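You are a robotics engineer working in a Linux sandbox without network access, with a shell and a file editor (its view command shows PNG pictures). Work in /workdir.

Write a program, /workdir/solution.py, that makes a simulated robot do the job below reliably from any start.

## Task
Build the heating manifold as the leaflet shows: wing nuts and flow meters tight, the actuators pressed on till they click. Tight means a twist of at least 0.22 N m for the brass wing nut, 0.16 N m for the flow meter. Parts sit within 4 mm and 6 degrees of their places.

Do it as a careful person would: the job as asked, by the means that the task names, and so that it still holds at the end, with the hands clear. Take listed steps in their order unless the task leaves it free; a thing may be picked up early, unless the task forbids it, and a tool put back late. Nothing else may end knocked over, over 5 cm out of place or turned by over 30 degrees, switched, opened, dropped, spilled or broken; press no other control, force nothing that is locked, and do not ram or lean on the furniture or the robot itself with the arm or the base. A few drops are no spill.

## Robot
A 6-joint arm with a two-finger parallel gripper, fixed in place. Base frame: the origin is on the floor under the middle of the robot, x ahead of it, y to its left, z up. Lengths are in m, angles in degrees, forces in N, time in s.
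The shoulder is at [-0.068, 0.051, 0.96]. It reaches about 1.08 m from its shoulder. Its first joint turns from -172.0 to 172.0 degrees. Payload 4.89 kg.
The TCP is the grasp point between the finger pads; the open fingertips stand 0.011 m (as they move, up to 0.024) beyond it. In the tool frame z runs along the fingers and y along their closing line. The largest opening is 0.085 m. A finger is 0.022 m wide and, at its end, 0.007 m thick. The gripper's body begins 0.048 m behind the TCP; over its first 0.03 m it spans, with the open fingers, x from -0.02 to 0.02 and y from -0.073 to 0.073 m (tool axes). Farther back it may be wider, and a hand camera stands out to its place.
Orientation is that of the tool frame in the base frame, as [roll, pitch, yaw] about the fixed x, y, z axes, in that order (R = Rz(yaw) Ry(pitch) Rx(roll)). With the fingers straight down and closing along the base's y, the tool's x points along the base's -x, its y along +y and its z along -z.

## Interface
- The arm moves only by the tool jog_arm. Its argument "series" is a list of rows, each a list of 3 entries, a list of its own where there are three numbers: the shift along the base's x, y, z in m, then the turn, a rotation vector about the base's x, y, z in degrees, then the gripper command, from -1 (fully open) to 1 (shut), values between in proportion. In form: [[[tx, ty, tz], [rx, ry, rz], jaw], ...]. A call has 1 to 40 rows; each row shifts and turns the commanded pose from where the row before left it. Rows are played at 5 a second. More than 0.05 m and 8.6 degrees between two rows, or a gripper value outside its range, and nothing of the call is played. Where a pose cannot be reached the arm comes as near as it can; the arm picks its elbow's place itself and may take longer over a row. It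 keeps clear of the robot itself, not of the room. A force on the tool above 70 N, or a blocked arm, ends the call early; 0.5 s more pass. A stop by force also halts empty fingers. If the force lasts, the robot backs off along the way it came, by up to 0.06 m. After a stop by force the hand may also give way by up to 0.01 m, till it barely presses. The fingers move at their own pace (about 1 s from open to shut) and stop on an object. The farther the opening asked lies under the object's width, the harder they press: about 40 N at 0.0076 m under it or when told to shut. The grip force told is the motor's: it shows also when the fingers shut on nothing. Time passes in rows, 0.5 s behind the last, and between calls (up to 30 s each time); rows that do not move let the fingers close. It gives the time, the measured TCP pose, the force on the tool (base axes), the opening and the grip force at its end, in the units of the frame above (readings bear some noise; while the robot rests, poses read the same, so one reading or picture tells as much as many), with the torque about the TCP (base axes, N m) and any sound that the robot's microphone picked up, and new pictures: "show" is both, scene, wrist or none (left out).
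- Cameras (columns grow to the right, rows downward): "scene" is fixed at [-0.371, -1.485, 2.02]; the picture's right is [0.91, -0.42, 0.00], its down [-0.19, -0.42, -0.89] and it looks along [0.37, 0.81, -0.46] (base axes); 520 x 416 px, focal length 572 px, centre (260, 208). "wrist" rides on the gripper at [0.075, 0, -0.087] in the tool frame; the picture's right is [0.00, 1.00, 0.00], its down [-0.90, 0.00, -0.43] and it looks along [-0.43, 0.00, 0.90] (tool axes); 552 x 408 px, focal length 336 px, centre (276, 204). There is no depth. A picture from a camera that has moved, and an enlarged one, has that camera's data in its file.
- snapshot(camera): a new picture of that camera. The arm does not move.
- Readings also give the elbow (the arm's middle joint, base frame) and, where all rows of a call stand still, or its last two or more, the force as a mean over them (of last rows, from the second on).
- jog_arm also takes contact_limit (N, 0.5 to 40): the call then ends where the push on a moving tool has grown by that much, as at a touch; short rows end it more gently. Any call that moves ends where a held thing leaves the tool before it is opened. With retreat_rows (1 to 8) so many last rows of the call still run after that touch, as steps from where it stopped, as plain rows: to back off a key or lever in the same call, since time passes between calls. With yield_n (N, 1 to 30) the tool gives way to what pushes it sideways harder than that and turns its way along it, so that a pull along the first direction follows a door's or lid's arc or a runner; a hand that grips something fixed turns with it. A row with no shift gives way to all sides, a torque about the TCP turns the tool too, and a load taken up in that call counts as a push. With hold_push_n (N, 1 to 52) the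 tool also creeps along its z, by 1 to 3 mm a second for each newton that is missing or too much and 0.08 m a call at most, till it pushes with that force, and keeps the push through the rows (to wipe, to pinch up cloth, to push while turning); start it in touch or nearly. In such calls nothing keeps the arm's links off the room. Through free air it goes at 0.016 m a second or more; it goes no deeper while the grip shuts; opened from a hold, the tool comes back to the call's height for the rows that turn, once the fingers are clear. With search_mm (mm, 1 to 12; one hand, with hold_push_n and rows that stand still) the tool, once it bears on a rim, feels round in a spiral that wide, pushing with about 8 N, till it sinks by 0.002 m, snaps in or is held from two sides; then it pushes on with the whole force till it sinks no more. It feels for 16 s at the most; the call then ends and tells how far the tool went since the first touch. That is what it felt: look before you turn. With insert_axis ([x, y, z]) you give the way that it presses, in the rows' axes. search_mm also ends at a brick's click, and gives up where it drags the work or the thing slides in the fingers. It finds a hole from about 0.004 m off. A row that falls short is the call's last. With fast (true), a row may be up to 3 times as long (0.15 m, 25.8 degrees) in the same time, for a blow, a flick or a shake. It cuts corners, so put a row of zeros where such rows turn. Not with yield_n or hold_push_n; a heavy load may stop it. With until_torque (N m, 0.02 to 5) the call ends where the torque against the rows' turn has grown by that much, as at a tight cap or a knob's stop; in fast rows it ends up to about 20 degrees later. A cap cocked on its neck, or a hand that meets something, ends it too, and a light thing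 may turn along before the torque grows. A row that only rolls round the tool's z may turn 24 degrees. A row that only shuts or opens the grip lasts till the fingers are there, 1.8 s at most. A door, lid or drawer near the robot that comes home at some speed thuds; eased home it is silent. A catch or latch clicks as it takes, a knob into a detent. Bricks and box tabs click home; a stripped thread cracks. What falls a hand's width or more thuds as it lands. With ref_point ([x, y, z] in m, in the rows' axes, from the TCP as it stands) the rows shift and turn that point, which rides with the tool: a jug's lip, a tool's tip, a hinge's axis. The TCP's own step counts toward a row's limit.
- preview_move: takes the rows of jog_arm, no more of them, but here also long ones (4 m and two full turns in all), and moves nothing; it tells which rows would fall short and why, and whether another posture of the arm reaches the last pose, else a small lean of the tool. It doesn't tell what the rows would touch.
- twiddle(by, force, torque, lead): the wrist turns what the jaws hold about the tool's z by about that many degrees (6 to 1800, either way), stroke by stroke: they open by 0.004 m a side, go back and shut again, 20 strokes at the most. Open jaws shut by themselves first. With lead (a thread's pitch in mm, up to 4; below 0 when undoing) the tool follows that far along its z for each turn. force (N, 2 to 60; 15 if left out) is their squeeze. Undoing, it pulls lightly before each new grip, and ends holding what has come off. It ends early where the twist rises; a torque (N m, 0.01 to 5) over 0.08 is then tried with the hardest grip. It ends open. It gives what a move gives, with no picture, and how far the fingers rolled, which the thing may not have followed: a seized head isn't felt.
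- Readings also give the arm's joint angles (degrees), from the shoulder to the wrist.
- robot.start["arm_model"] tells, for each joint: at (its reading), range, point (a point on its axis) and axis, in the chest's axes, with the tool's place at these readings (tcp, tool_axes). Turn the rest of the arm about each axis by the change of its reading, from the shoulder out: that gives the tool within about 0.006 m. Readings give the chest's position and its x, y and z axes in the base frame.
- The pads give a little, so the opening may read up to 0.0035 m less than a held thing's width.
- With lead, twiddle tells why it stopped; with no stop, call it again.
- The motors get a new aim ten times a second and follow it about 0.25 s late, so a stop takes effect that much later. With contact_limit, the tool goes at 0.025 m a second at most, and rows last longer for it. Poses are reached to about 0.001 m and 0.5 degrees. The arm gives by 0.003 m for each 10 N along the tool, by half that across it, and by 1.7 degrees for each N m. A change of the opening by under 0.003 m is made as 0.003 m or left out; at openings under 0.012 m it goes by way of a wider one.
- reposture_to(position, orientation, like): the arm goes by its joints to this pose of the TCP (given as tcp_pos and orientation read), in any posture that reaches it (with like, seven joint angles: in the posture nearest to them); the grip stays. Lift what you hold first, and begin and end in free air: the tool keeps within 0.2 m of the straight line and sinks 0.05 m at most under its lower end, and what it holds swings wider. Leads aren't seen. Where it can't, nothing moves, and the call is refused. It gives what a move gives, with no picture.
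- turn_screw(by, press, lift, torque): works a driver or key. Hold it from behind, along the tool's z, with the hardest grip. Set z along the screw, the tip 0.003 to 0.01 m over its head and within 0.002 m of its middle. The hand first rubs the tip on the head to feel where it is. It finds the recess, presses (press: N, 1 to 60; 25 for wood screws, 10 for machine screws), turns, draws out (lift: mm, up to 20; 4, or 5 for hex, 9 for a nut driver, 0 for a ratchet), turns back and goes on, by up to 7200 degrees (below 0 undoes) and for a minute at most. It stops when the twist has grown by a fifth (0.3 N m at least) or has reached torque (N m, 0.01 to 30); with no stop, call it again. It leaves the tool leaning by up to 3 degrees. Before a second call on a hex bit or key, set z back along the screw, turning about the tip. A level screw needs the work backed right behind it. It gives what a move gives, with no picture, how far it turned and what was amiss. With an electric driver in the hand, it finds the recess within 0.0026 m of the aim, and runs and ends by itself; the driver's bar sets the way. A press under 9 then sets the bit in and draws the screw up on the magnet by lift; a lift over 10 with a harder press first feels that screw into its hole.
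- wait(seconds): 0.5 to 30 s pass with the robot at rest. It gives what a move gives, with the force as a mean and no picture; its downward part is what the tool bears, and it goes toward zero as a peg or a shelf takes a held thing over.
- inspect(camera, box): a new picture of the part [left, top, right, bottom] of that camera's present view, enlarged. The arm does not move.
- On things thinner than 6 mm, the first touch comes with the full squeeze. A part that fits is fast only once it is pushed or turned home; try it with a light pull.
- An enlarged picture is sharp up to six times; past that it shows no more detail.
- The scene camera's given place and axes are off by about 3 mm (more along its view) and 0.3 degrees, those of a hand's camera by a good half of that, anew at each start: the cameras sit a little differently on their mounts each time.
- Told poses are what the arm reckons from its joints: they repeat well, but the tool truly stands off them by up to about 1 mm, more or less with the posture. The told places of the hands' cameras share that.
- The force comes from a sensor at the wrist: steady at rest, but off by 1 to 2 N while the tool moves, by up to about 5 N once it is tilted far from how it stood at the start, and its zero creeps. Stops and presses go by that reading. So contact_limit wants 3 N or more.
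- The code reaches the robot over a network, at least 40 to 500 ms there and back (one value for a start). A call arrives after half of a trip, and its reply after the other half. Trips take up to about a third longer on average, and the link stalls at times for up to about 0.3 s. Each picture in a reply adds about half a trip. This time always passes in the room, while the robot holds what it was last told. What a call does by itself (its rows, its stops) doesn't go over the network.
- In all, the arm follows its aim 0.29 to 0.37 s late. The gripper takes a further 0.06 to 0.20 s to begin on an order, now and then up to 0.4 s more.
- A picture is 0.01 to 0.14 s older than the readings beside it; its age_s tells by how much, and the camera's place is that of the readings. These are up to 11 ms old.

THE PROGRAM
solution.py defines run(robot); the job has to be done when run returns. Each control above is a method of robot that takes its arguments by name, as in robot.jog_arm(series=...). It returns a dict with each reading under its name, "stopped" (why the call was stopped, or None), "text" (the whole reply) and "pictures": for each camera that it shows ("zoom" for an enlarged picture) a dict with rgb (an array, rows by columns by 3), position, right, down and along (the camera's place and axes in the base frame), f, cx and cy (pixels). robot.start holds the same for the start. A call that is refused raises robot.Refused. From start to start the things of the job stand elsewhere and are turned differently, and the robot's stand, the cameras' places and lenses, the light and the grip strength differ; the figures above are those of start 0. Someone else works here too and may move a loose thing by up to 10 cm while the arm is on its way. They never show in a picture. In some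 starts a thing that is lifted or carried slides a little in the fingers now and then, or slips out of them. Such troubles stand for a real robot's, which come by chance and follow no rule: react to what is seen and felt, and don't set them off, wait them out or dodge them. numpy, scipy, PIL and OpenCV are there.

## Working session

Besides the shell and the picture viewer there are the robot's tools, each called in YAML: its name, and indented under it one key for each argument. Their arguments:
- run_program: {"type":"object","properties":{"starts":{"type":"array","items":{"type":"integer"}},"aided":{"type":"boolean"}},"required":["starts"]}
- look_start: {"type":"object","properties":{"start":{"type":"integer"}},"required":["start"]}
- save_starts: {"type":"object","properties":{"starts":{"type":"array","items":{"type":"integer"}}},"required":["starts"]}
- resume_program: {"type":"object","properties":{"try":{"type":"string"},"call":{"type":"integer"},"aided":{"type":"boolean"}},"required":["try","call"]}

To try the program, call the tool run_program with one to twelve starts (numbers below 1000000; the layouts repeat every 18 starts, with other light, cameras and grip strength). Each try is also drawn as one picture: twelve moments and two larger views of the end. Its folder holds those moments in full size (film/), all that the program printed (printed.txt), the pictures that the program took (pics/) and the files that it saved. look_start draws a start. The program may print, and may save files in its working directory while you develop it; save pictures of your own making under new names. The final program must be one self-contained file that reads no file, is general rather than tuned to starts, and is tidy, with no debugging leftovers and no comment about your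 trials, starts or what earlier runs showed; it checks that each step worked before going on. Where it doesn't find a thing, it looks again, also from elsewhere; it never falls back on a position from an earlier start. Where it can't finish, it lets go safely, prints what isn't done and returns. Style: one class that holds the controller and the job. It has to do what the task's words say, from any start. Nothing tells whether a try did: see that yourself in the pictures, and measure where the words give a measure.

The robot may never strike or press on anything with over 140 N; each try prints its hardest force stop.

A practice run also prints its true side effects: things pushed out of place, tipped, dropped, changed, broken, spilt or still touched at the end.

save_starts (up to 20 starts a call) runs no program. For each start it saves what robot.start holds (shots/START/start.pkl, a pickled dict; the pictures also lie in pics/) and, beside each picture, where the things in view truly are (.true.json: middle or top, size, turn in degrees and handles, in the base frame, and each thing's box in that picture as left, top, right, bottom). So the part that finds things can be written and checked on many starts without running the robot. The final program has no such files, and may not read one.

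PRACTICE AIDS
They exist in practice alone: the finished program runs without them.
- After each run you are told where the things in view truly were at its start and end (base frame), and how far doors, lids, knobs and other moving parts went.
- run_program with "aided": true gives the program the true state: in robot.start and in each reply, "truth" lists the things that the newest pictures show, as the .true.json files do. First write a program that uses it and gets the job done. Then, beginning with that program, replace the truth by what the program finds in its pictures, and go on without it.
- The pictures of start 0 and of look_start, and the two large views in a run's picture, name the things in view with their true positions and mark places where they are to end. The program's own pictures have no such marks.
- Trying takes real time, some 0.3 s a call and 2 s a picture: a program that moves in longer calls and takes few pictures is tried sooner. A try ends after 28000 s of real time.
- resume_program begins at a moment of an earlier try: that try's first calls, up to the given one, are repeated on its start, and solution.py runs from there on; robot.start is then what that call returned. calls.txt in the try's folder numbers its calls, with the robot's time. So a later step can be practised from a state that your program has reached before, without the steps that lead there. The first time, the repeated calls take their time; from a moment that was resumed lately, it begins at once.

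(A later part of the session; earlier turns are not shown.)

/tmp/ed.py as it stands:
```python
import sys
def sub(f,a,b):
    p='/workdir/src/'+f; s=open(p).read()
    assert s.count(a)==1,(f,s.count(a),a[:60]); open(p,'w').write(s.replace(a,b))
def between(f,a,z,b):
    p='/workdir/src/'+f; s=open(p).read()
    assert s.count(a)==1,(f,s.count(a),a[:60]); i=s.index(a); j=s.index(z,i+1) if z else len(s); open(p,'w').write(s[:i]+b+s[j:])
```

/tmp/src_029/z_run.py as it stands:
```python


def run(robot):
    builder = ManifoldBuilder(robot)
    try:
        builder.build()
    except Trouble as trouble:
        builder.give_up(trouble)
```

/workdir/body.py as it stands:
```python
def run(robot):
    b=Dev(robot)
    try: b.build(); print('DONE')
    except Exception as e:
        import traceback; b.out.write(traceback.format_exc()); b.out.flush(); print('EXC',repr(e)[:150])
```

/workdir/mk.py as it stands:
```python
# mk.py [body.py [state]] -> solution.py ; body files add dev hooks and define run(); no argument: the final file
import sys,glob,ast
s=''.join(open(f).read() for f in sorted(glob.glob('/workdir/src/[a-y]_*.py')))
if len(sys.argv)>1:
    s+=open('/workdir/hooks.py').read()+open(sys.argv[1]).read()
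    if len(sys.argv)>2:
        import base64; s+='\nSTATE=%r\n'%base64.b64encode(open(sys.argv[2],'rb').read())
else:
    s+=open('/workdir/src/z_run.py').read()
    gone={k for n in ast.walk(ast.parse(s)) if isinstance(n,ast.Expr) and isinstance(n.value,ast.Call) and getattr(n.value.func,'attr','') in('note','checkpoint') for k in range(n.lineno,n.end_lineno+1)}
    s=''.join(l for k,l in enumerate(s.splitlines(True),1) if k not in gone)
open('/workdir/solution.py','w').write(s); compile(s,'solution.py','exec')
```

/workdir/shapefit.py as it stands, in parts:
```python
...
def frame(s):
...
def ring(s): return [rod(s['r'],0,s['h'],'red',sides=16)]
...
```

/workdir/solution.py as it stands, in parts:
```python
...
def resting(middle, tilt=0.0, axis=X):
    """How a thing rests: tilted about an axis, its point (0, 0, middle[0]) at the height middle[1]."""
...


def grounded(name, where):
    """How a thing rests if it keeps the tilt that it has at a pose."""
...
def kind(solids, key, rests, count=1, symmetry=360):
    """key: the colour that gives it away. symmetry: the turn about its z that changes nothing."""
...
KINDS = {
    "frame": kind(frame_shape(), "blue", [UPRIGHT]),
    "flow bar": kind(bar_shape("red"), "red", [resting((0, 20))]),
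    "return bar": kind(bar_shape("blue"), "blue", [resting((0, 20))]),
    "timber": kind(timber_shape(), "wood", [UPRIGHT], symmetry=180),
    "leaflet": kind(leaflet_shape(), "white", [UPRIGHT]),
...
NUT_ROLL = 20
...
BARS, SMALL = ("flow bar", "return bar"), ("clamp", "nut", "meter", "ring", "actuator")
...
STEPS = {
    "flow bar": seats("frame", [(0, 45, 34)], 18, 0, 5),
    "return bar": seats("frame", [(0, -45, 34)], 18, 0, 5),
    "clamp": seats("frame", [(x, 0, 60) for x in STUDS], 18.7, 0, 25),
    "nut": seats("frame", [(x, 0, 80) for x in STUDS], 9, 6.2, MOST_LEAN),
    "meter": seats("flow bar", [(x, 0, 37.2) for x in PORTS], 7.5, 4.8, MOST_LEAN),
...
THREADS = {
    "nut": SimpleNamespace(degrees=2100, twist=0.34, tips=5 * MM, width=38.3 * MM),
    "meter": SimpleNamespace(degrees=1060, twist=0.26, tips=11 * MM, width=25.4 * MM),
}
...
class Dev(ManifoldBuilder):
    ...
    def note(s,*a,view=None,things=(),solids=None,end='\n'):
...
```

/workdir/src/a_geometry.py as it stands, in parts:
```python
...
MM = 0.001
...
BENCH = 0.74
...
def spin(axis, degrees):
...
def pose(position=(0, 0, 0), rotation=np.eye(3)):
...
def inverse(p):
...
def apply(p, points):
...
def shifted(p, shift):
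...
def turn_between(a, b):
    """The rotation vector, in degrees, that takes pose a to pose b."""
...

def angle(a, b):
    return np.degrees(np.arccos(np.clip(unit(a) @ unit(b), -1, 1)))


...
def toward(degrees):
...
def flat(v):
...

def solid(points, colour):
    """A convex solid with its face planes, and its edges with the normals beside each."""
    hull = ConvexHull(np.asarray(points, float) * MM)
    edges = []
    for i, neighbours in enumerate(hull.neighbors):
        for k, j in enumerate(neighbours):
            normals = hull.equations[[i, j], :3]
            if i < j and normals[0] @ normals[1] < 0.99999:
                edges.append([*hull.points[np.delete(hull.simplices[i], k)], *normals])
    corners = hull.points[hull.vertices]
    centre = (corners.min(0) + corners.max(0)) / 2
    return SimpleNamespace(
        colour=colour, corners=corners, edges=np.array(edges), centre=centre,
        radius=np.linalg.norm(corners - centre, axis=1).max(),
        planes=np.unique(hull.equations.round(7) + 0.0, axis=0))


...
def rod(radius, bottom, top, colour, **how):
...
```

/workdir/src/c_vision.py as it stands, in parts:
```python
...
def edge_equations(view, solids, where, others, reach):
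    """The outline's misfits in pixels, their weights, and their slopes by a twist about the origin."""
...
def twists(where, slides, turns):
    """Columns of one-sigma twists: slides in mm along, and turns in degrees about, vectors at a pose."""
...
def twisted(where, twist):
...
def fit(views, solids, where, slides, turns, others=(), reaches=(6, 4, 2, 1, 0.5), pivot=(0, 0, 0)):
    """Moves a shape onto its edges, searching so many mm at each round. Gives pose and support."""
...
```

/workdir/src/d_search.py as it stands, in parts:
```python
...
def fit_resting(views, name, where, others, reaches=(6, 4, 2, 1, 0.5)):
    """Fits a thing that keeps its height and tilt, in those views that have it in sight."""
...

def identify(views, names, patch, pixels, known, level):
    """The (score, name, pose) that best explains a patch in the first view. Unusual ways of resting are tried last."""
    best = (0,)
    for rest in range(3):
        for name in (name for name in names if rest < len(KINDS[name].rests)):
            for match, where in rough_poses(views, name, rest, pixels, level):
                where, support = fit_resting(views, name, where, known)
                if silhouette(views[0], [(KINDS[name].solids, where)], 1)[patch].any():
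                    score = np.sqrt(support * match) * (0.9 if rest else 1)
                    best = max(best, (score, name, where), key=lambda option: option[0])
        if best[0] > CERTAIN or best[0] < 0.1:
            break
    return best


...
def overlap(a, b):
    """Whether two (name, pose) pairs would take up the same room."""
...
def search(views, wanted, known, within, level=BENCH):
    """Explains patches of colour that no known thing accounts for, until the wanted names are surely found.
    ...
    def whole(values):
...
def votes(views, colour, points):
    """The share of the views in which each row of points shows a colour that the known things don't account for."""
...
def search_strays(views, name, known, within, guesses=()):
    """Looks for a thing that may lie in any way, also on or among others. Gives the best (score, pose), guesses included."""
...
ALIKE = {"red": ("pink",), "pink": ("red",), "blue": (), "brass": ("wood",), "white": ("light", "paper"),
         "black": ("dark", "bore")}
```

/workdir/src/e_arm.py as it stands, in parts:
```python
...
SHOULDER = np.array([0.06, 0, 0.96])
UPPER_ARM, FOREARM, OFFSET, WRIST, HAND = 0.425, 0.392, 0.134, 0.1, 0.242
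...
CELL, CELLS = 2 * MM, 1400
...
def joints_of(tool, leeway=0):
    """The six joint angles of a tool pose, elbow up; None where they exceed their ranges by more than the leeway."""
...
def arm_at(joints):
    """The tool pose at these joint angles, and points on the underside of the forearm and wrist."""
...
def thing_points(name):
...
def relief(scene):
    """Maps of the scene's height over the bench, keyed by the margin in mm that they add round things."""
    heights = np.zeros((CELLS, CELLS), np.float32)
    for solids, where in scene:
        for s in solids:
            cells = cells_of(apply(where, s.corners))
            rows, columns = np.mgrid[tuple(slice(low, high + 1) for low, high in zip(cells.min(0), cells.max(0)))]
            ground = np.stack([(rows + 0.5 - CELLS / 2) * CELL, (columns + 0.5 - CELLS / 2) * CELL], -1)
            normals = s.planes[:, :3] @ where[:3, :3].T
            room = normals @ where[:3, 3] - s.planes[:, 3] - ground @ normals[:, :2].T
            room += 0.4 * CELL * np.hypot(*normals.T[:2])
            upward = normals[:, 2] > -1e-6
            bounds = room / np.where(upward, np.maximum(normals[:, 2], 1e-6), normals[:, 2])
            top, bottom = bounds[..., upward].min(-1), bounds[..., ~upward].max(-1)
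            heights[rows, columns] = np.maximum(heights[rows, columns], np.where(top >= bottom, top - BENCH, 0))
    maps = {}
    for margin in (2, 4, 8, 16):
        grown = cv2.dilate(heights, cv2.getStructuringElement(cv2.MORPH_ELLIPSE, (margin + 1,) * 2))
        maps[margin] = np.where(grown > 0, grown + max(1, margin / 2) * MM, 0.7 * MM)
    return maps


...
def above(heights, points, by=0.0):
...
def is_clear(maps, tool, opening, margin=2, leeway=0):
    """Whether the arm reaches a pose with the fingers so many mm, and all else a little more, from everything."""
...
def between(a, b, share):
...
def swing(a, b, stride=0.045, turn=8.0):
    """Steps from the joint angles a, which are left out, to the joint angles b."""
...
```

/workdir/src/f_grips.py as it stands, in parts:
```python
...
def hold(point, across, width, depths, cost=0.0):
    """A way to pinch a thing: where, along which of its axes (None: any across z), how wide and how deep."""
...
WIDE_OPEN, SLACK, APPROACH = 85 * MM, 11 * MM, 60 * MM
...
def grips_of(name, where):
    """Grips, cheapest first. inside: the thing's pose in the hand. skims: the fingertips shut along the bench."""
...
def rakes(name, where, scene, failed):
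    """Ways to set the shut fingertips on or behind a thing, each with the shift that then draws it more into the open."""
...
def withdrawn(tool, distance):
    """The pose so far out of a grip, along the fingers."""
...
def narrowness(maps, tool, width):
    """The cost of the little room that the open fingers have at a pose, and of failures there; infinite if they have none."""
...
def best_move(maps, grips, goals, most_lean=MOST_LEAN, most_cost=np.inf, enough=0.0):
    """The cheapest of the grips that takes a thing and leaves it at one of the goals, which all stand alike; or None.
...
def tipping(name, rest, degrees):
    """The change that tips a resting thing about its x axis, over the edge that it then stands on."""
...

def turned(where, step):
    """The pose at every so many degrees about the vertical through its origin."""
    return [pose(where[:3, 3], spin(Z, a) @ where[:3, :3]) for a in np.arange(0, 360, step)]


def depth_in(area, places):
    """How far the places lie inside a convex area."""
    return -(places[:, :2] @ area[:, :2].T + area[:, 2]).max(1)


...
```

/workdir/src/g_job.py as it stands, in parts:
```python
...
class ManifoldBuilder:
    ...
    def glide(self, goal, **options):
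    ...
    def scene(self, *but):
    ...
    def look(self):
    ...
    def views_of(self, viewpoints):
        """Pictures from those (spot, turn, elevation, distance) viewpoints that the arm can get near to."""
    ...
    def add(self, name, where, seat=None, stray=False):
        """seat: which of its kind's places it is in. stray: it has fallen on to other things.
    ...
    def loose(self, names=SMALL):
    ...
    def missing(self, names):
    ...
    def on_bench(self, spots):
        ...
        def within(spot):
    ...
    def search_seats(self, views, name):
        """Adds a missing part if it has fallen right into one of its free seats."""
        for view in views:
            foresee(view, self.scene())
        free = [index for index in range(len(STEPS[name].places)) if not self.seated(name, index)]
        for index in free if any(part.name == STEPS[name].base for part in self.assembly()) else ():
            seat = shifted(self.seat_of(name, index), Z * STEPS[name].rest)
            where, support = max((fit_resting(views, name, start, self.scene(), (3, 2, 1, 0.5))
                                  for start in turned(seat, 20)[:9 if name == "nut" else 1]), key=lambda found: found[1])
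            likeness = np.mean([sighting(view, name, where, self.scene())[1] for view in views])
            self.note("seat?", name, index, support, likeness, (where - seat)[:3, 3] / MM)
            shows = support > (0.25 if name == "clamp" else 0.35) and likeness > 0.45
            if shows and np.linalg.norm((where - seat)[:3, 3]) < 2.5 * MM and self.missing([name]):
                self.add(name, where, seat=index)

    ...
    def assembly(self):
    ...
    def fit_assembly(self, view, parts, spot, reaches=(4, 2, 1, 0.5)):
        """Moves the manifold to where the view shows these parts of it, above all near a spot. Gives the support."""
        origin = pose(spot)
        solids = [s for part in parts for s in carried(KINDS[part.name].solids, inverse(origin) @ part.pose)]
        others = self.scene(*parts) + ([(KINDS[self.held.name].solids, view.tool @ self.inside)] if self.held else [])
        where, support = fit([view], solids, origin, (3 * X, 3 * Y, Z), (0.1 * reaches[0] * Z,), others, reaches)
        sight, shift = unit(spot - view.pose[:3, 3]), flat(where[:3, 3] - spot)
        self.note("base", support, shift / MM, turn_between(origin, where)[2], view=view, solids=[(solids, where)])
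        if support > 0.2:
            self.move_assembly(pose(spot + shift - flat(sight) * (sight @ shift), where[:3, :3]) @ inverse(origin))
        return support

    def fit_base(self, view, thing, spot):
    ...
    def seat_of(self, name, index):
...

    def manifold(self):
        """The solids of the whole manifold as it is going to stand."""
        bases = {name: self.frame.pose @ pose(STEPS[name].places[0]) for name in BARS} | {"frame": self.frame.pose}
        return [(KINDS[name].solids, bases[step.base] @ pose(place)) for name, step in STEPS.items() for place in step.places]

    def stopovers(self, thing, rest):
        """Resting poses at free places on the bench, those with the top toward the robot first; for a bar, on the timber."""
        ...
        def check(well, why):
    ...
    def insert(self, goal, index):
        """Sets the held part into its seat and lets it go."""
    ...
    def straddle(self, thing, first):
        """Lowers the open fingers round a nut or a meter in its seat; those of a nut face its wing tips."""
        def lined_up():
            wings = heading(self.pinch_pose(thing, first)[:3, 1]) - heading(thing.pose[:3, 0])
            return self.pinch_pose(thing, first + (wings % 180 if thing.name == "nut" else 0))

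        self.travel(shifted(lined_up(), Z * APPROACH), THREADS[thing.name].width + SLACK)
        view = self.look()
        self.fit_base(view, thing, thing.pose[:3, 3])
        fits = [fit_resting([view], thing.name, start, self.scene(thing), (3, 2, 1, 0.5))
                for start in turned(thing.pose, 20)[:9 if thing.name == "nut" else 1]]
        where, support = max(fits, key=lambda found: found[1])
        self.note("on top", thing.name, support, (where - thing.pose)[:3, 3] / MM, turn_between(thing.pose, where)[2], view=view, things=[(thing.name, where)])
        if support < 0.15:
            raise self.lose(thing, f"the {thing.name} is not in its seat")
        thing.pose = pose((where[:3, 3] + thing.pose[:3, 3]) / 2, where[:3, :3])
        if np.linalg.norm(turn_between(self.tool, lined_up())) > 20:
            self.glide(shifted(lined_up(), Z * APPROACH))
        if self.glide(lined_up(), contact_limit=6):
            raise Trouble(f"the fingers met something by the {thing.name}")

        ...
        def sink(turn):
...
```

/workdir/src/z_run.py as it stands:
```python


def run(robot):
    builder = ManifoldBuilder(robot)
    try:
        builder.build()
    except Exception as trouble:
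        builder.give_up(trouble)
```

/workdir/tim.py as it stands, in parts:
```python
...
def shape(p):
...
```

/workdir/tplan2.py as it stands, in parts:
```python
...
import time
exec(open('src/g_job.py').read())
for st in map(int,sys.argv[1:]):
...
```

```bash
cd /workdir && python3 - <<'E'
import glob,re
for f in sorted(glob.glob('runs/0[2-3][0-9]_*/notes.txt')):
    if f[5:8]<'027' or f[5:8]>'034': continue
    L=open(f).read().split('\n'); out=[]
    for i,l in enumerate(L):
        m=re.search(r'plan \w+ \d (\w+) ROUGH (\d+) ([\d.]+)',l)
        if m:
            nxt=next((re.search(r'(TROUBLE.{0,32}| put )',k).group(1) for k in L[i+1:] if re.search(r'TROUBLE| put ',k)),'?')
            out.append('%s %.1f %s'%(m.group(1),float(m.group(3)),'OK' if 'put' in nxt else nxt[12:30]))
    if out: print(f[5:-10],' | '.join(out)[:330])
E
```

```text
029_start1 clamp 2.0 OK | clamp 0.8 OK | clamp 0.8 OK | clamp 0.8 OK | clamp 0.7 OK
029_start11 clamp 0.9 OK | clamp 0.7 OK | clamp 0.6 fingers missed the | clamp 0.8 OK | clamp 0.6 OK | clamp 0.6 OK | clamp 0.6 OK | clamp 0.7 OK | clamp 0.6 OK | clamp 0.6 OK | clamp 0.6 OK | clamp 0.7 OK | clamp 0.6 OK | clamp 0.7 OK | clamp 0.8 OK | clamp 0.7 OK | clamp 0.8 OK | clamp 0.7 OK | clamp 0.8 OK | clamp 0.8 OK | clamp 0.8 OK |
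029_start2 clamp 0.4 OK
029_start8 nut 1.1 OK | nut 0.0 OK | nut 0.1 OK | nut 0.0 OK | nut 0.1 OK | nut 0.1 OK | nut 0.1 OK | nut 0.1 OK | nut 0.1 OK | nut 0.0 OK | nut 0.0 OK | nut 0.1 OK | nut 0.1 OK | nut 0.1 OK | nut 0.1 OK | nut 0.0 OK | nut 0.1 OK | nut 0.1 OK | nut 0.1 OK | nut 0.1 OK | nut 0.2 OK | nut 0.0 OK | nut 0.2 OK | nut 0.2 OK | nut 0.1 OK | nut 0
030_start27 nut 1.4 OK
030_start29 nut 2.1 OK | nut 0.7 OK | nut 3.1 OK | nut 0.7 OK | nut 1.1 OK | meter 1.3 meter has left the | actuator 0.7 OK
030_start33 nut 2.5 OK | nut 2.2 OK | nut 2.8 fingers missed the | nut 2.0 OK
031_start38 meter 0.5 OK
031_start39 actuator 0.0 OK
031_start41 nut 1.8 OK
031_start42 nut 1.1 OK | meter 13.7 fingers missed the | meter 18.5 fingers missed the
031_start43 meter 1.5 OK | meter 0.0 OK
```

```bash
cd /workdir && cp -r src /tmp/src_039 && python3 mk.py && wc -l solution.py && awk 'length>120{n++} length>130{m++} END{print n,m}' solution.py && (python3 -m pyflakes solution.py 2>&1 | head -5); python3 - <<'E'
import ast,re,collections
s=open('solution.py').read(); t=ast.parse(s)
# unused locals / names
for f in ast.walk(t):
    if isinstance(f,ast.FunctionDef):
        st={n.id for n in ast.walk(f) if isinstance(n,ast.Name) and isinstance(n.ctx,ast.Store)}|{a.arg for a in f.args.args}
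        ld={n.id for n in ast.walk(f) if isinstance(n,ast.Name) and isinstance(n.ctx,ast.Load)}
        u=st-ld-{'_','self'}
        if u: print(f.name,u)
words=collections.Counter(re.findall(r'\w+',s))
for n in ast.walk(t):
    if isinstance(n,(ast.FunctionDef,ast.ClassDef)) and words[n.name]<2: print('unused def',n.name)
for n in t.body:
    if isinstance(n,ast.Assign):
        for k in ast.walk(n.targets[0]):
            if isinstance(k,ast.Name) and words[k.id]<2: print('unused const',k.id)
    if isinstance(n,(ast.Import,ast.ImportFrom)):
        for a in n.names:
            if words[a.asname or a.name]<2: print('unused import',a.name)
print([i for i,m in enumerate(s.split('\n')) if s.split('\n')[i:i+3]==['','','']])
E
for f in src/[a-g]_*.py; do awk -v f=$f 'length>120 && !/self.note/{print substr(f,5,1) NR ": " $0}' $f; done | head -70
```

```text
2191 solution.py
62 21
python3.13: No module named pyflakes
unused def __init__
[474]
b32:         solids += [rod(radius, bottom, top, "brass", sides=8, at=(x, 0, 0)) for radius, bottom, top in ((9.5, -8, 0), (6.3, -16, -8))]
b130: NUT_LIES = [*(resting((11, 8.4), 90) @ pose(rotation=spin(Z, roll)) for roll in (0, -NUT_ROLL, NUT_ROLL)), resting((11, 7.2), 119)]
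d46:     groups.append(("no bench", np.c_[np.interp(steps, run, ring[:, 0]), np.interp(steps, run, ring[:, 1]), 0 * steps], ("",)))
d199:             pixels = cv2.findContours(patch.astype(np.uint8), cv2.RETR_EXTERNAL, cv2.CHAIN_APPROX_NONE)[0][0][:, 0] + 0.5
d221:         return cv2.resize(np.float32(values).reshape(pixels.shape[:2]), view.size.tolist(), interpolation=cv2.INTER_NEAREST)
d225:     gloom = cv2.morphologyEx(view.maps["light"], cv2.MORPH_BLACKHAT, cv2.getStructuringElement(cv2.MORPH_ELLIPSE, (49, 49)))
d228:     view.telling = {colour: cv2.erode(np.pad(whole(~np.isin(colours, ("hand", "white", colour, *alike)))[1:-1, 1:-1], 1), np.ones((5, 5)))
d244:     """How much clamps at these places and along these lines may be mere shadow: with black beside them, or along the bars."""
d263:     seeds = np.vstack([np.zeros((0, 3)), *(some[within(some) & (votes(views, kind.key, some[:, None]) > 0.55)] for some in seeds)])
d277:         scores = np.average([shares[kind.key], np.mean(list(shares.values()), axis=0)], axis=0, weights=(2 * (name in SMALL), 1))
d298:         places, turns = places[picks] + noise[0] * 4 * MM, Rotation.from_rotvec(noise[1] * min(0.35, 12 * MM / size)) * turns[picks]
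d312:     """Looks for a thing that may lie in any way, also on or among others. Gives the best (score, pose), guesses included."""
e45:                       end + OFFSET * side, end + OFFSET * side - 0.03 * link, wrist - 0.05 * link, wrist, wrist - 0.03 * z])
e49: BOWL = 0.055 * np.array([toward(a) * np.cos(down) - Z * np.sin(down) for down in (0, 0.6, 1.2) for a in range(0, 360, 45)])
e113:     return lambda points: np.minimum(map_coordinates(field, (points - corner).T / CELL, order=1, cval=far), points[:, 2] - BENCH)
e176:                 return [tool for a, b in legs if np.abs(a - b).max() > 0.01 for tool in (*swing(a, b, stride), arm_at(b)[0])]
e193:     """Poses that carry a load just over the bench and what stands on it, by way of some places. None if there are none."""
e213:     return rise + tools[1:] + descent + [goal] if clear and all(joints_of(tool, 3) is not None for tool in tools) else None
f7:     return SimpleNamespace(point=np.array(point) * MM, across=across, width=width * MM, depths=np.array(depths) * MM, cost=cost)
f18:             *(hold(spin(Z, roll) @ (0, -4.8, 16), spin(Z, roll) @ X, 37, (3.6, 3), 2.0) for roll in (-NUT_ROLL, NUT_ROLL)),
f52:                 room = point[2] - BENCH + z_up * depth - abs(x_up) * (11 * MM - aside) - abs(y_up) * (how.width / 2 + 12.5 * MM)
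f56:                     cost = how.cost + (tilt / 45) ** 2 + 3 * abs(y_up) + (aside / (7 * MM)) ** 2 + 1 - depth / how.depths[0] + skims
f57:                     grips.append(SimpleNamespace(tool=tool, inside=inverse(tool) @ where, width=how.width, pinch=how.point,
f67:     """A grip on a thing's points, so far aside of and past their middle; it costs the more, the less squarely it pinches."""
f80:     return SimpleNamespace(tool=tool, inside=inverse(tool) @ where, width=width, skims=False, rough=True, cost=np.sum(np.square(flaws)))
f133:     """Ways to set the shut fingertips on or behind a thing, each with the shift that then draws it more into the open."""
f186:     """The cost of the little room that the open fingers have at a pose, and of failures there; infinite if they have none."""
f210:         if fingers < -0.5 * MM or body < 8 * MM or grip.rough and not is_clear(maps, withdrawn(grip.tool, APPROACH), grip.width + SLACK):
f265:     places = (start + goal) / 2 + np.array([(x, y, 0) for x, y in itertools.product(np.arange(-0.4, 0.41, 0.05), repeat=2)])
f266:     ends, reach = np.linalg.norm(flat([start, goal] - SHOULDER), axis=1), np.linalg.norm(flat(places - SHOULDER), axis=1)
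g41:         jaws = [float(np.clip(1 - 2 * opening / WIDE_OPEN, -1, 1)) for opening in openings or [self.opening] * len(tools)]
g179:             return self.on_bench(spot) and (names[0] not in SMALL or not shaded and np.linalg.norm(flat(spot - SHOULDER)) < 1.15)
g182:         for score, name, where in search(views, self.missing(names), self.scene(), within) if self.missing(names) else ():
g230:                 misfit, weight, slopes = edge_equations(view, KINDS["frame"].solids, self.frame.pose, self.scene(self.frame), span)
g232:                 parts.append((misfit, weight, np.c_[slopes @ frame_free, -slopes @ twists(view.pose, 2 * axes, 0.2 * axes)],
g237:             self.frame.pose, self.mount = twisted(self.frame.pose, frame_free @ step[:4]), twisted(self.mount, mount_free @ step[4:])
g257:         return self.views_of((place, turn, elevation, 0.29) for turn, elevation in ((-90, 64), (0, 35), (0, 56), (0, 84), (90, 64)))
g260:         """Checks the loose things against the views and searches those for missing ones; doubtful finds get a closer look."""
g275:             self.add("timber", pose(flat(bars[0].pose[:3, 3] + bars[1].pose[:3, 3]) / 2 + Z * BENCH, bars[0].pose[:3, :3]))
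g291:                                   for start in turned(seat, 20)[:9 if name == "nut" else 1]), key=lambda found: found[1])
g308:                     score, where = search_strays(close, name, self.scene(), lambda spots: np.linalg.norm(spots - place, axis=-1) < 0.2,
g312:                         in_the_open = above(relief(self.scene())[2], apply(grounded(name, where), thing_points(name)) + flat(where[:3, 3]) + Z * (BENCH + 2 * MM))
g352:         return support if support > 0.2 else self.fit_assembly(view, [part for part in self.assembly() if part is not thing], spot)
g372:         return [(KINDS[name].solids, bases[step.base] @ pose(place)) for name, step in STEPS.items() for place in step.places]
g375:         """Resting poses at free places on the bench, those with the top toward the robot first; for a bar, on the timber."""
g379:                     if not any(overlap((thing.name, stop), (other.name, other.pose)) for other in self.loose(STEPS) if other is not thing)]
g395:                 and all(narrowness(maps, grip.tool, grip.width) > 1 for grip in grips_of(thing.name, thing.pose) if grip.cost < 3)]
g407:         seats = turned(shifted(self.seat_of(name, index), Z * step.rest), 15 if name == "nut" else KINDS[name].symmetry or 15)
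g413:                 useful = (shifted(stop @ tipping(name, rest, tipped), Z * 5.5 * MM * (tipped != 0)) for stop in self.stopovers(one.thing, rest)
g414:                           if any(best_move(one.maps, grips_of(name, stop), *stage, enough=np.inf) for stage in one.stages))
g428:             options += [(thing, way) for thing in things for way in rakes(name, thing.pose, self.scene(thing), self.failed)
g471:         thing.pose = pose(shifted(self.seat_of(thing.name, thing.seat), Z * STEPS[thing.name].rest)[:3, 3], thing.pose[:3, :3])
g489:         near = np.linalg.norm(tool[:3, 3] - grip.tool[:3, 3]) < 4 * MM and np.linalg.norm(turn_between(grip.tool, tool)) < 10
g493:         """Feels the height of a clamp's back, since it looks much the same either way up. Tells whether it was mistaken."""
g524:         check(np.linalg.norm(tool[:3, 3] - self.tool[:3, 3]) < (3 + grip.skims + 2 * grip.rough) * MM, f"the fingers met something by the {thing.name}")
g534:         self.inside = self.sighted = pose(miss[:3, 3] * (1, 0, 1), spin(Y, turn_between(np.eye(4), miss)[1])) @ grip.inside
g561:         starts = [shifted(self.sighted, down * slide) for down in downs for slide in (4 * MM, 8 * MM, 13 * MM) if lifted]
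g562:         fits = [fit([view], solids, view.tool @ start, ways, (), self.scene(), (4, 3, 2, 1, 0.5)) for start in [self.sighted, *starts]]
g666:         where, support = fit([view], KINDS[bar.name].solids, bar.pose, (3 * x, 0.5 * y), (0.2 * Z,), self.scene(bar), (4, 2, 1, 0.5))
g726:             return STEPS[thing.name].rest * np.ptp(np.minimum(1, (thing.turned + np.array([0, turn])) / THREADS[thing.name].degrees))
g730:         thing.pose = pose(thing.pose[:3, 3] - Z * sink(self.roll - start), spin(Z, start - self.roll) @ thing.pose[:3, :3])
g735:         """Runs a nut or a meter down in long strokes, then tightens it in short ones until the wrist feels its twist."""
```

```bash
cd /workdir && cat > /tmp/e20.py <<'E'
import glob
R={}
def r(k,t,n=1): R[(k[0],int(k[1:]))]=(t.strip('\n'),n)
r('b32','''
        solids += [rod(9.5, -8, 0, "brass", sides=8, at=(x, 0, 0)), rod(6.3, -16, -8, "brass", sides=8, at=(x, 0, 0))]''')
r('b130','''
NUT_LIES = [*(resting((11, 8.4), 90) @ pose(rotation=spin(Z, roll)) for roll in (0, -NUT_ROLL, NUT_ROLL)),
            resting((11, 7.2), 119)]''')
r('d46','''
    around = np.c_[np.interp(steps, run, ring[:, 0]), np.interp(steps, run, ring[:, 1]), 0 * steps]
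    groups.append(("no bench", around, ("",)))''')
r('d199','''
            contours, _ = cv2.findContours(patch.astype(np.uint8), cv2.RETR_EXTERNAL, cv2.CHAIN_APPROX_NONE)
            pixels = contours[0][:, 0] + 0.5''')
r('d221','''
        half = np.float32(values).reshape(pixels.shape[:2])
        return cv2.resize(half, view.size.tolist(), interpolation=cv2.INTER_NEAREST)''')
r('d225','''
    gloom = cv2.morphologyEx(view.maps["light"], cv2.MORPH_BLACKHAT, disc(49))''')
r('d228','''
    view.telling = {}
    for colour, alike in ALIKE.items():
        unlike = whole(~np.isin(colours, ("hand", "white", colour, *alike)))
        view.telling[colour] = cv2.erode(np.pad(unlike[1:-1, 1:-1], 1), np.ones((5, 5)))''',2)
r('d244','''
    """How much clamps at these places and along these lines may be mere shadow: beside black, or along the bars."""''')
r('d263','''
    seeds = [some[within(some) & (votes(views, kind.key, some[:, None]) > 0.55)] for some in seeds]
    seeds = np.vstack([np.zeros((0, 3)), *seeds])''')
r('d277','''
        overall = np.mean(list(shares.values()), axis=0)
        scores = np.average([shares[kind.key], overall], axis=0, weights=(2 * (name in SMALL), 1))''')
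r('d298','''
        places = places[picks] + noise[0] * 4 * MM
        turns = Rotation.from_rotvec(noise[1] * min(0.35, 12 * MM / size)) * turns[picks]''')
r('d312','''
    """The best (score, pose), guesses included, for a thing that may lie in any way, also on or among others."""''')
r('e45','''
                      end + OFFSET * side, end + OFFSET * side - 0.03 * link,
                      wrist - 0.05 * link, wrist, wrist - 0.03 * z])''')
r('e49','''
BOWL = 0.055 * np.array([toward(a) * np.cos(down) - Z * np.sin(down)
                         for down in (0, 0.6, 1.2) for a in range(0, 360, 45)])''')
r('e113','''
    return lambda points: np.minimum(map_coordinates(field, (points - corner).T / CELL, order=1, cval=far),
                                     points[:, 2] - BENCH)''')
r('e176','''
                return [tool for a, b in legs if np.abs(a - b).max() > 0.01
                        for tool in (*swing(a, b, stride), arm_at(b)[0])]''')
r('e193','''
    """Poses that carry a load just over the bench and what stands on it, by way of some places; or None."""''')
r('e213','''
    reached = all(joints_of(tool, 3) is not None for tool in tools)
    return rise + tools[1:] + descent + [goal] if clear and reached else None''')
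r('f7','''
    return SimpleNamespace(point=np.array(point) * MM, across=across, width=width * MM,
                           depths=np.array(depths) * MM, cost=cost)''')
r('f18','''
            *(hold(spin(Z, roll) @ (0, -4.8, 16), spin(Z, roll) @ X, 37, (3.6, 3), 2.0)
              for roll in (-NUT_ROLL, NUT_ROLL)),''')
r('f52','''
                room = (point[2] - BENCH + z_up * depth - abs(x_up) * (11 * MM - aside)
                        - abs(y_up) * (how.width / 2 + 12.5 * MM))''')
r('f56','''
                    cost = (how.cost + (tilt / 45) ** 2 + 3 * abs(y_up) + (aside / (7 * MM)) ** 2
                            + 1 - depth / how.depths[0] + skims)
                    grips.append(SimpleNamespace(tool=tool, inside=inverse(tool) @ where, width=how.width,
                                                 pinch=how.point, skims=skims, rough=False, cost=cost))''',3)
r('f67','''
    """A grip on a thing's points, so far aside of and past their middle. The squarer it pinches, the less it costs."""''')
r('f80','''
    return SimpleNamespace(tool=tool, inside=inverse(tool) @ where, width=width, skims=False, rough=True,
                           cost=np.sum(np.square(flaws)))''')
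r('f133','''
    """Ways to set the shut fingertips on or behind a thing, each with the shift that draws it more into the open."""''')
r('f186','''
    """The cost of the little room that the open fingers have at a pose, and of failures there; infinite without any."""''')
r('f210','''
        if fingers < -0.5 * MM or body < 8 * MM:
            continue
        if grip.rough and not is_clear(maps, withdrawn(grip.tool, APPROACH), grip.width + SLACK):''')
r('f265','''
    steps = np.arange(-0.4, 0.41, 0.05)
    places = (start + goal) / 2 + np.array(list(itertools.product(steps, steps, [0])))
    ends, reach = (np.linalg.norm(flat(some - SHOULDER), axis=1) for some in ([start, goal], places))''',2)
r('g41','''
        openings = openings or [self.opening] * len(tools)
        jaws = [float(np.clip(1 - 2 * opening / WIDE_OPEN, -1, 1)) for opening in openings]''')
r('g179','''
            in_reach = np.linalg.norm(flat(spot - SHOULDER)) < 1.15
            return self.on_bench(spot) and (names[0] not in SMALL or in_reach and not shaded)''')
r('g182','''
        wanted = self.missing(names)
        for score, name, where in search(views, wanted, self.scene(), within) if wanted else ():''')
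r('g230','''
                misfit, weight, slopes = edge_equations(
                    view, KINDS["frame"].solids, self.frame.pose, self.scene(self.frame), span)''')
r('g232','''
                by_mount = -slopes @ twists(view.pose, 2 * axes, 0.2 * axes)
                parts.append((misfit, weight, np.c_[slopes @ frame_free, by_mount], np.full(len(misfit), span)))''',2)
r('g237','''
            self.frame.pose = twisted(self.frame.pose, frame_free @ step[:4])
            self.mount = twisted(self.mount, mount_free @ step[4:])''')
r('g257','''
        sides = ((-90, 64), (0, 35), (0, 56), (0, 84), (90, 64))
        return self.views_of((place, turn, elevation, 0.29) for turn, elevation in sides)''')
r('g260','''
        """Checks the loose things against the views and searches for missing ones. Doubtful finds get a closer look."""''')
r('g275','''
            middle = flat(bars[0].pose[:3, 3] + bars[1].pose[:3, 3]) / 2
            self.add("timber", pose(middle + Z * BENCH, bars[0].pose[:3, :3]))''')
r('g290','''
            where, support = fit_seated(views, name, seat, self.scene())''',2)
r('g308','''
                    score, where = search_strays(close, name, self.scene(), near_to(place, 0.2), [(score, where)])''',2)
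r('g312','''
                        dropped = pose(flat(where[:3, 3]) + Z * (BENCH + 2 * MM)) @ grounded(name, where)
                        in_the_open = above(relief(self.scene())[2], apply(dropped, thing_points(name)))''')
r('g352','''
        if support > 0.2:
            return support
        return self.fit_assembly(view, [part for part in self.assembly() if part is not thing], spot)''')
r('g372','''
        return [(KINDS[name].solids, bases[step.base] @ pose(place))
                for name, step in STEPS.items() for place in step.places]''')
r('g375','''
        """Resting poses at free places on the bench, those with the top toward the robot first; a bar's on its rest."""
        if thing.name in BARS:
            others = [(other.name, other.pose) for other in self.loose(STEPS) if other is not thing]''',2)
r('g379','''
                    if not any(overlap((thing.name, stop), other) for other in others)]''')
r('g395','''
                and all(narrowness(maps, grip.tool, grip.width) > 1
                        for grip in grips_of(thing.name, thing.pose) if grip.cost < 3)]''')
r('g407','''
        seats = turned(self.landing(name, index), 15 if name == "nut" else KINDS[name].symmetry or 15)''')
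r('g413','''
                useful = (shifted(stop @ tipping(name, rest, tipped), Z * 5.5 * MM * (tipped != 0))
                          for stop in self.stopovers(one.thing, rest)
                          if any(best_move(one.maps, grips_of(name, stop), *stage, enough=np.inf)
                                 for stage in one.stages))''',2)
r('g428','''
            options += [(thing, way) for thing in things
                        for way in rakes(name, thing.pose, self.scene(thing), self.failed)''')
r('g471','''
        thing.pose = pose(self.landing(thing.name, thing.seat)[:3, 3], thing.pose[:3, :3])''')
r('g489','''
        near = gap_between(grip.tool, tool) < 4 * MM and angle_between(grip.tool, tool) < 10''')
r('g493','''
        """Feels the height of a clamp's back, which looks much the same either way up. Tells if it was mistaken."""''')
r('g524','''
        short_by = gap_between(tool, self.tool)
        check(short_by < (3 + grip.skims + 2 * grip.rough) * MM, f"the fingers met something by the {thing.name}")''')
r('g534','''
        miss = pose(miss[:3, 3] * (1, 0, 1), spin(Y, turn_between(np.eye(4), miss)[1]))
        self.inside = self.sighted = miss @ grip.inside''')
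r('g561','''
        slides = (4 * MM, 8 * MM, 13 * MM) if lifted else ()
        starts = [self.sighted, *(shifted(self.sighted, down * slide) for down in downs for slide in slides)]
        fits = [fit([view], solids, view.tool @ start, ways, (), self.scene(), (4, 3, 2, 1, 0.5)) for start in starts]''',2)
r('g666','''
        where, support = fit([view], KINDS[bar.name].solids, bar.pose, (3 * x, 0.5 * y), (0.2 * Z,),
                             self.scene(bar), (4, 2, 1, 0.5))''')
r('g726','''
            shares = (thing.turned + np.array([0, turn])) / THREADS[thing.name].degrees
            return STEPS[thing.name].rest * np.ptp(np.minimum(1, shares))''')
r('g730','''
        turn = self.roll - start
        thing.pose = pose(thing.pose[:3, 3] - Z * sink(turn), spin(Z, -turn) @ thing.pose[:3, :3])
        thing.turned += turn''',2)
r('g735','''
        """Runs a nut or a meter down in long strokes, then tightens it in short ones till the wrist feels its twist."""''')
for f in glob.glob('/workdir/src/[a-g]_*.py'):
    L=open(f).read().split('\n'); c=f.split('/')[-1][0]
    for (k,n),(t,m) in sorted(R.items(),reverse=True):
        if k==c:
            if m>1: print(k,n,'replacing',[l.strip()[:50] for l in L[n-1:n-1+m]])
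            L[n-1:n-1+m]=t.split('\n')
    open(f,'w').write('\n'.join(L))
import sys,re; sys.path.insert(0,'/tmp')
from ed import *
sub('a_geometry.py','def angle(a, b):','''def angle_between(a, b):
    return np.linalg.norm(turn_between(a, b))


def gap_between(a, b):
    return np.linalg.norm(b[:3, 3] - a[:3, 3])


def angle(a, b):''')
sub('a_geometry.py','def solid(points, colour):','''def near_to(place, radius):
    """A function that tells which spots lie within a radius of a place."""
    return lambda spots: np.linalg.norm(spots - place, axis=-1) < radius


def turned(where, step):
    """The pose at every so many degrees about the vertical through its origin."""
    return [pose(where[:3, 3], spin(Z, a) @ where[:3, :3]) for a in np.arange(0, 360, step)]


def disc(width):
    return cv2.getStructuringElement(cv2.MORPH_ELLIPSE, (width, width))


def solid(points, colour):''')
between('f_grips.py','def turned(where, step):','def depth_in(','')
sub('e_arm.py','cv2.getStructuringElement(cv2.MORPH_ELLIPSE, (margin + 1,) * 2)','disc(margin + 1)')
sub('d_search.py','def identify(','''def fit_seated(views, name, where, others):
    """Fits a part that stands in its seat; the wings of a nut may point in any way."""
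    starts = turned(where, 20)[:9 if name == "nut" else 1]
    fits = [fit_resting(views, name, start, others, (3, 2, 1, 0.5)) for start in starts]
    return max(fits, key=lambda found: found[1])


def identify(''')
between('g_job.py','''        fits = [fit_resting([view], thing.name, start, self.scene(thing), (3, 2, 1, 0.5))''','''        self.note("on top"''','''        where, support = fit_seated([view], thing.name, thing.pose, self.scene(thing))
''')
sub('g_job.py','seat = shifted(self.seat_of(name, index), Z * STEPS[name].rest)','seat = self.landing(name, index)')
sub('g_job.py','''    def manifold(self):''','''    def landing(self, name, index):
        """Where a part stands in its seat before it is fastened."""
        return shifted(self.seat_of(name, index), Z * STEPS[name].rest)

    def manifold(self):''')
for f in glob.glob('/workdir/src/[b-g]_*.py'):
    s=open(f).read()
    s=re.sub(r'np\.linalg\.norm\(turn_between\(([\w.]+), ([\w.()]+?)\)\)(?= [<>/])',r'angle_between(\1, \2)',s)
    s=re.sub(r'np\.linalg\.norm\(\(([\w.]+) - ([\w.]+)\)\[:3, 3\]\)',r'gap_between(\1, \2)',s)
    s=re.sub(r'np\.linalg\.norm\(([\w.]+)\[:3, 3\] - ([\w.]+)\[:3, 3\]\)',r'gap_between(\2, \1)',s)
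    open(f,'w').write(s)
s=open('/workdir/src/c_vision.py').read(); open('/workdir/src/c_vision.py','w').write(s.rstrip('\n')+'\n')
s=open('/workdir/src/d_search.py').read(); open('/workdir/src/d_search.py','w').write('\n\n'+s.lstrip('\n'))
E
python3 /tmp/e20.py && python3 mk.py && awk 'length>120' solution.py; grep -n "angle_between\|gap_between" solution.py | cut -c1-150
```

```text
g 730 replacing ['thing.pose = pose(thing.pose[:3, 3] - Z * sink(sel', 'thing.turned += self.roll - start']
g 561 replacing ['starts = [shifted(self.sighted, down * slide) for ', 'fits = [fit([view], solids, view.tool @ start, way']
g 413 replacing ['useful = (shifted(stop @ tipping(name, rest, tippe', 'if any(best_move(one.maps, grips_of(name, stop), *']
g 375 replacing ['"""Resting poses at free places on the bench, thos', 'if thing.name in BARS:']
g 308 replacing ['score, where = search_strays(close, name, self.sce', '[(score, where)])']
g 290 replacing ['where, support = max((fit_resting(views, name, sta', 'for start in turned(seat, 20)[:9 if name == "nut" ']
g 232 replacing ['parts.append((misfit, weight, np.c_[slopes @ frame', 'np.full(len(misfit), span)))']
d 228 replacing ['view.telling = {colour: cv2.erode(np.pad(whole(~np', 'for colour, alike in ALIKE.items()}']
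f 265 replacing ['places = (start + goal) / 2 + np.array([(x, y, 0) ', 'ends, reach = np.linalg.norm(flat([start, goal] - ']
f 56 replacing ['cost = how.cost + (tilt / 45) ** 2 + 3 * abs(y_up)', 'grips.append(SimpleNamespace(tool=tool, inside=inv', 'skims=skims, rough=False, cost=cost))']
59:def angle_between(a, b):
63:def gap_between(a, b):
468:    return view.f * MM / gap_between(view.pose, where)
980:    count = int(max(gap_between(a, b) / stride, angle_between(a, b) / turn)) + 1
987:    count = int(8 * max(max(gap_between(p, q) / stride, angle_between(p, q) / turn)
1252:    return 4 * sum(gap_between(tool, other) < 10 * MM and angle_between(tool, other) < 12
1423:            if (gap_between(self.tool, goal) < 0.6 * MM
1424:                    and angle_between(self.tool, goal) < 0.45):
1650:            if shows and gap_between(where, seat) < 2.5 * MM and self.missing([name]):
1754:        return [thing for thing in self.loose() if gap_between(thing.pose, self.frame.pose) < 0.35
1852:        near = gap_between(grip.tool, tool) < 4 * MM and angle_between(grip.tool, tool) < 10
1886:        short_by = gap_between(tool, self.tool)
2058:        if angle_between(self.tool, lined_up()) > 20:
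2158:        if gap_between(self.tool, way.tool) < 7 * MM:
```

```bash
cd /workdir && python3 - <<'E'
import sys; sys.path.insert(0,'/tmp')
from ed import *
sub('g_job.py','''            if (gap_between(self.tool, goal) < 0.6 * MM
                    and angle_between(self.tool, goal) < 0.45):
                break
            if self.glide(goal, contact_limit=6):
                break
''','''            there = gap_between(self.tool, goal) < 0.6 * MM and angle_between(self.tool, goal) < 0.45
            if there or self.glide(goal, contact_limit=6):
                break
''')
E
python3 mk.py && grep -n "#" solution.py | cut -c1-140; grep -n "open(\|pickle\|truth\|note\b\|checkpoint\|print(" solution.py; export OMP_NUM_THREADS=1 OPENBLAS_NUM_THREADS=1; python3 -c "
import solution; print('imports')"; cp solution.py /tmp/final_040.py; cp -r src /tmp/src_040
```

```text
26:# ------------------------------------------------------------------- geometry
165:# --------------------------------------------------------------------- shapes
290:# A lying nut may roll till a wing tip meets the bench, or tip over onto the tops of its wings.
297:# The leaflet's steps, in their order. lean: the most degrees that the hand may lean there.
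308:# How a part may be put down to be taken anew, the handiest first: its way of resting,
309:# and the degrees by which it is still tipped when the fingers let it drop into that.
320:# The degrees from the rim to the seat; the twist to give, in N m; where the fingertips pinch, and how wide.
345:# --------------------------------------------------------------------- vision
838:# Long things lie fairly flat: the axes and the most degrees of their roll, pitch and yaw.
844:# ------------------------------------------------------------ arm and clearance
851:CARRYING, LOW = 20 * MM, 35 * MM  # a load's way for each row, and its height over the bare bench
852:SAG = 35 * MM  # how much lower than thought a heavy or roughly held load may hang
1069:# ---------------------------------------------------------------------- grips
1355:# ------------------------------------------------------------------------ job
1376:    # moving
1464:    # looking
1716:    # planning
1821:    # handling
2036:    # fastening
2137:    # the job
2241:                print(f"The {thing.name} does not show in its seat.")
2248:        print(f"Stopped: {trouble}. Not done:", ", ".join(f"{name} {index + 1}" for name, index in self.open_seats()))
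imports
```

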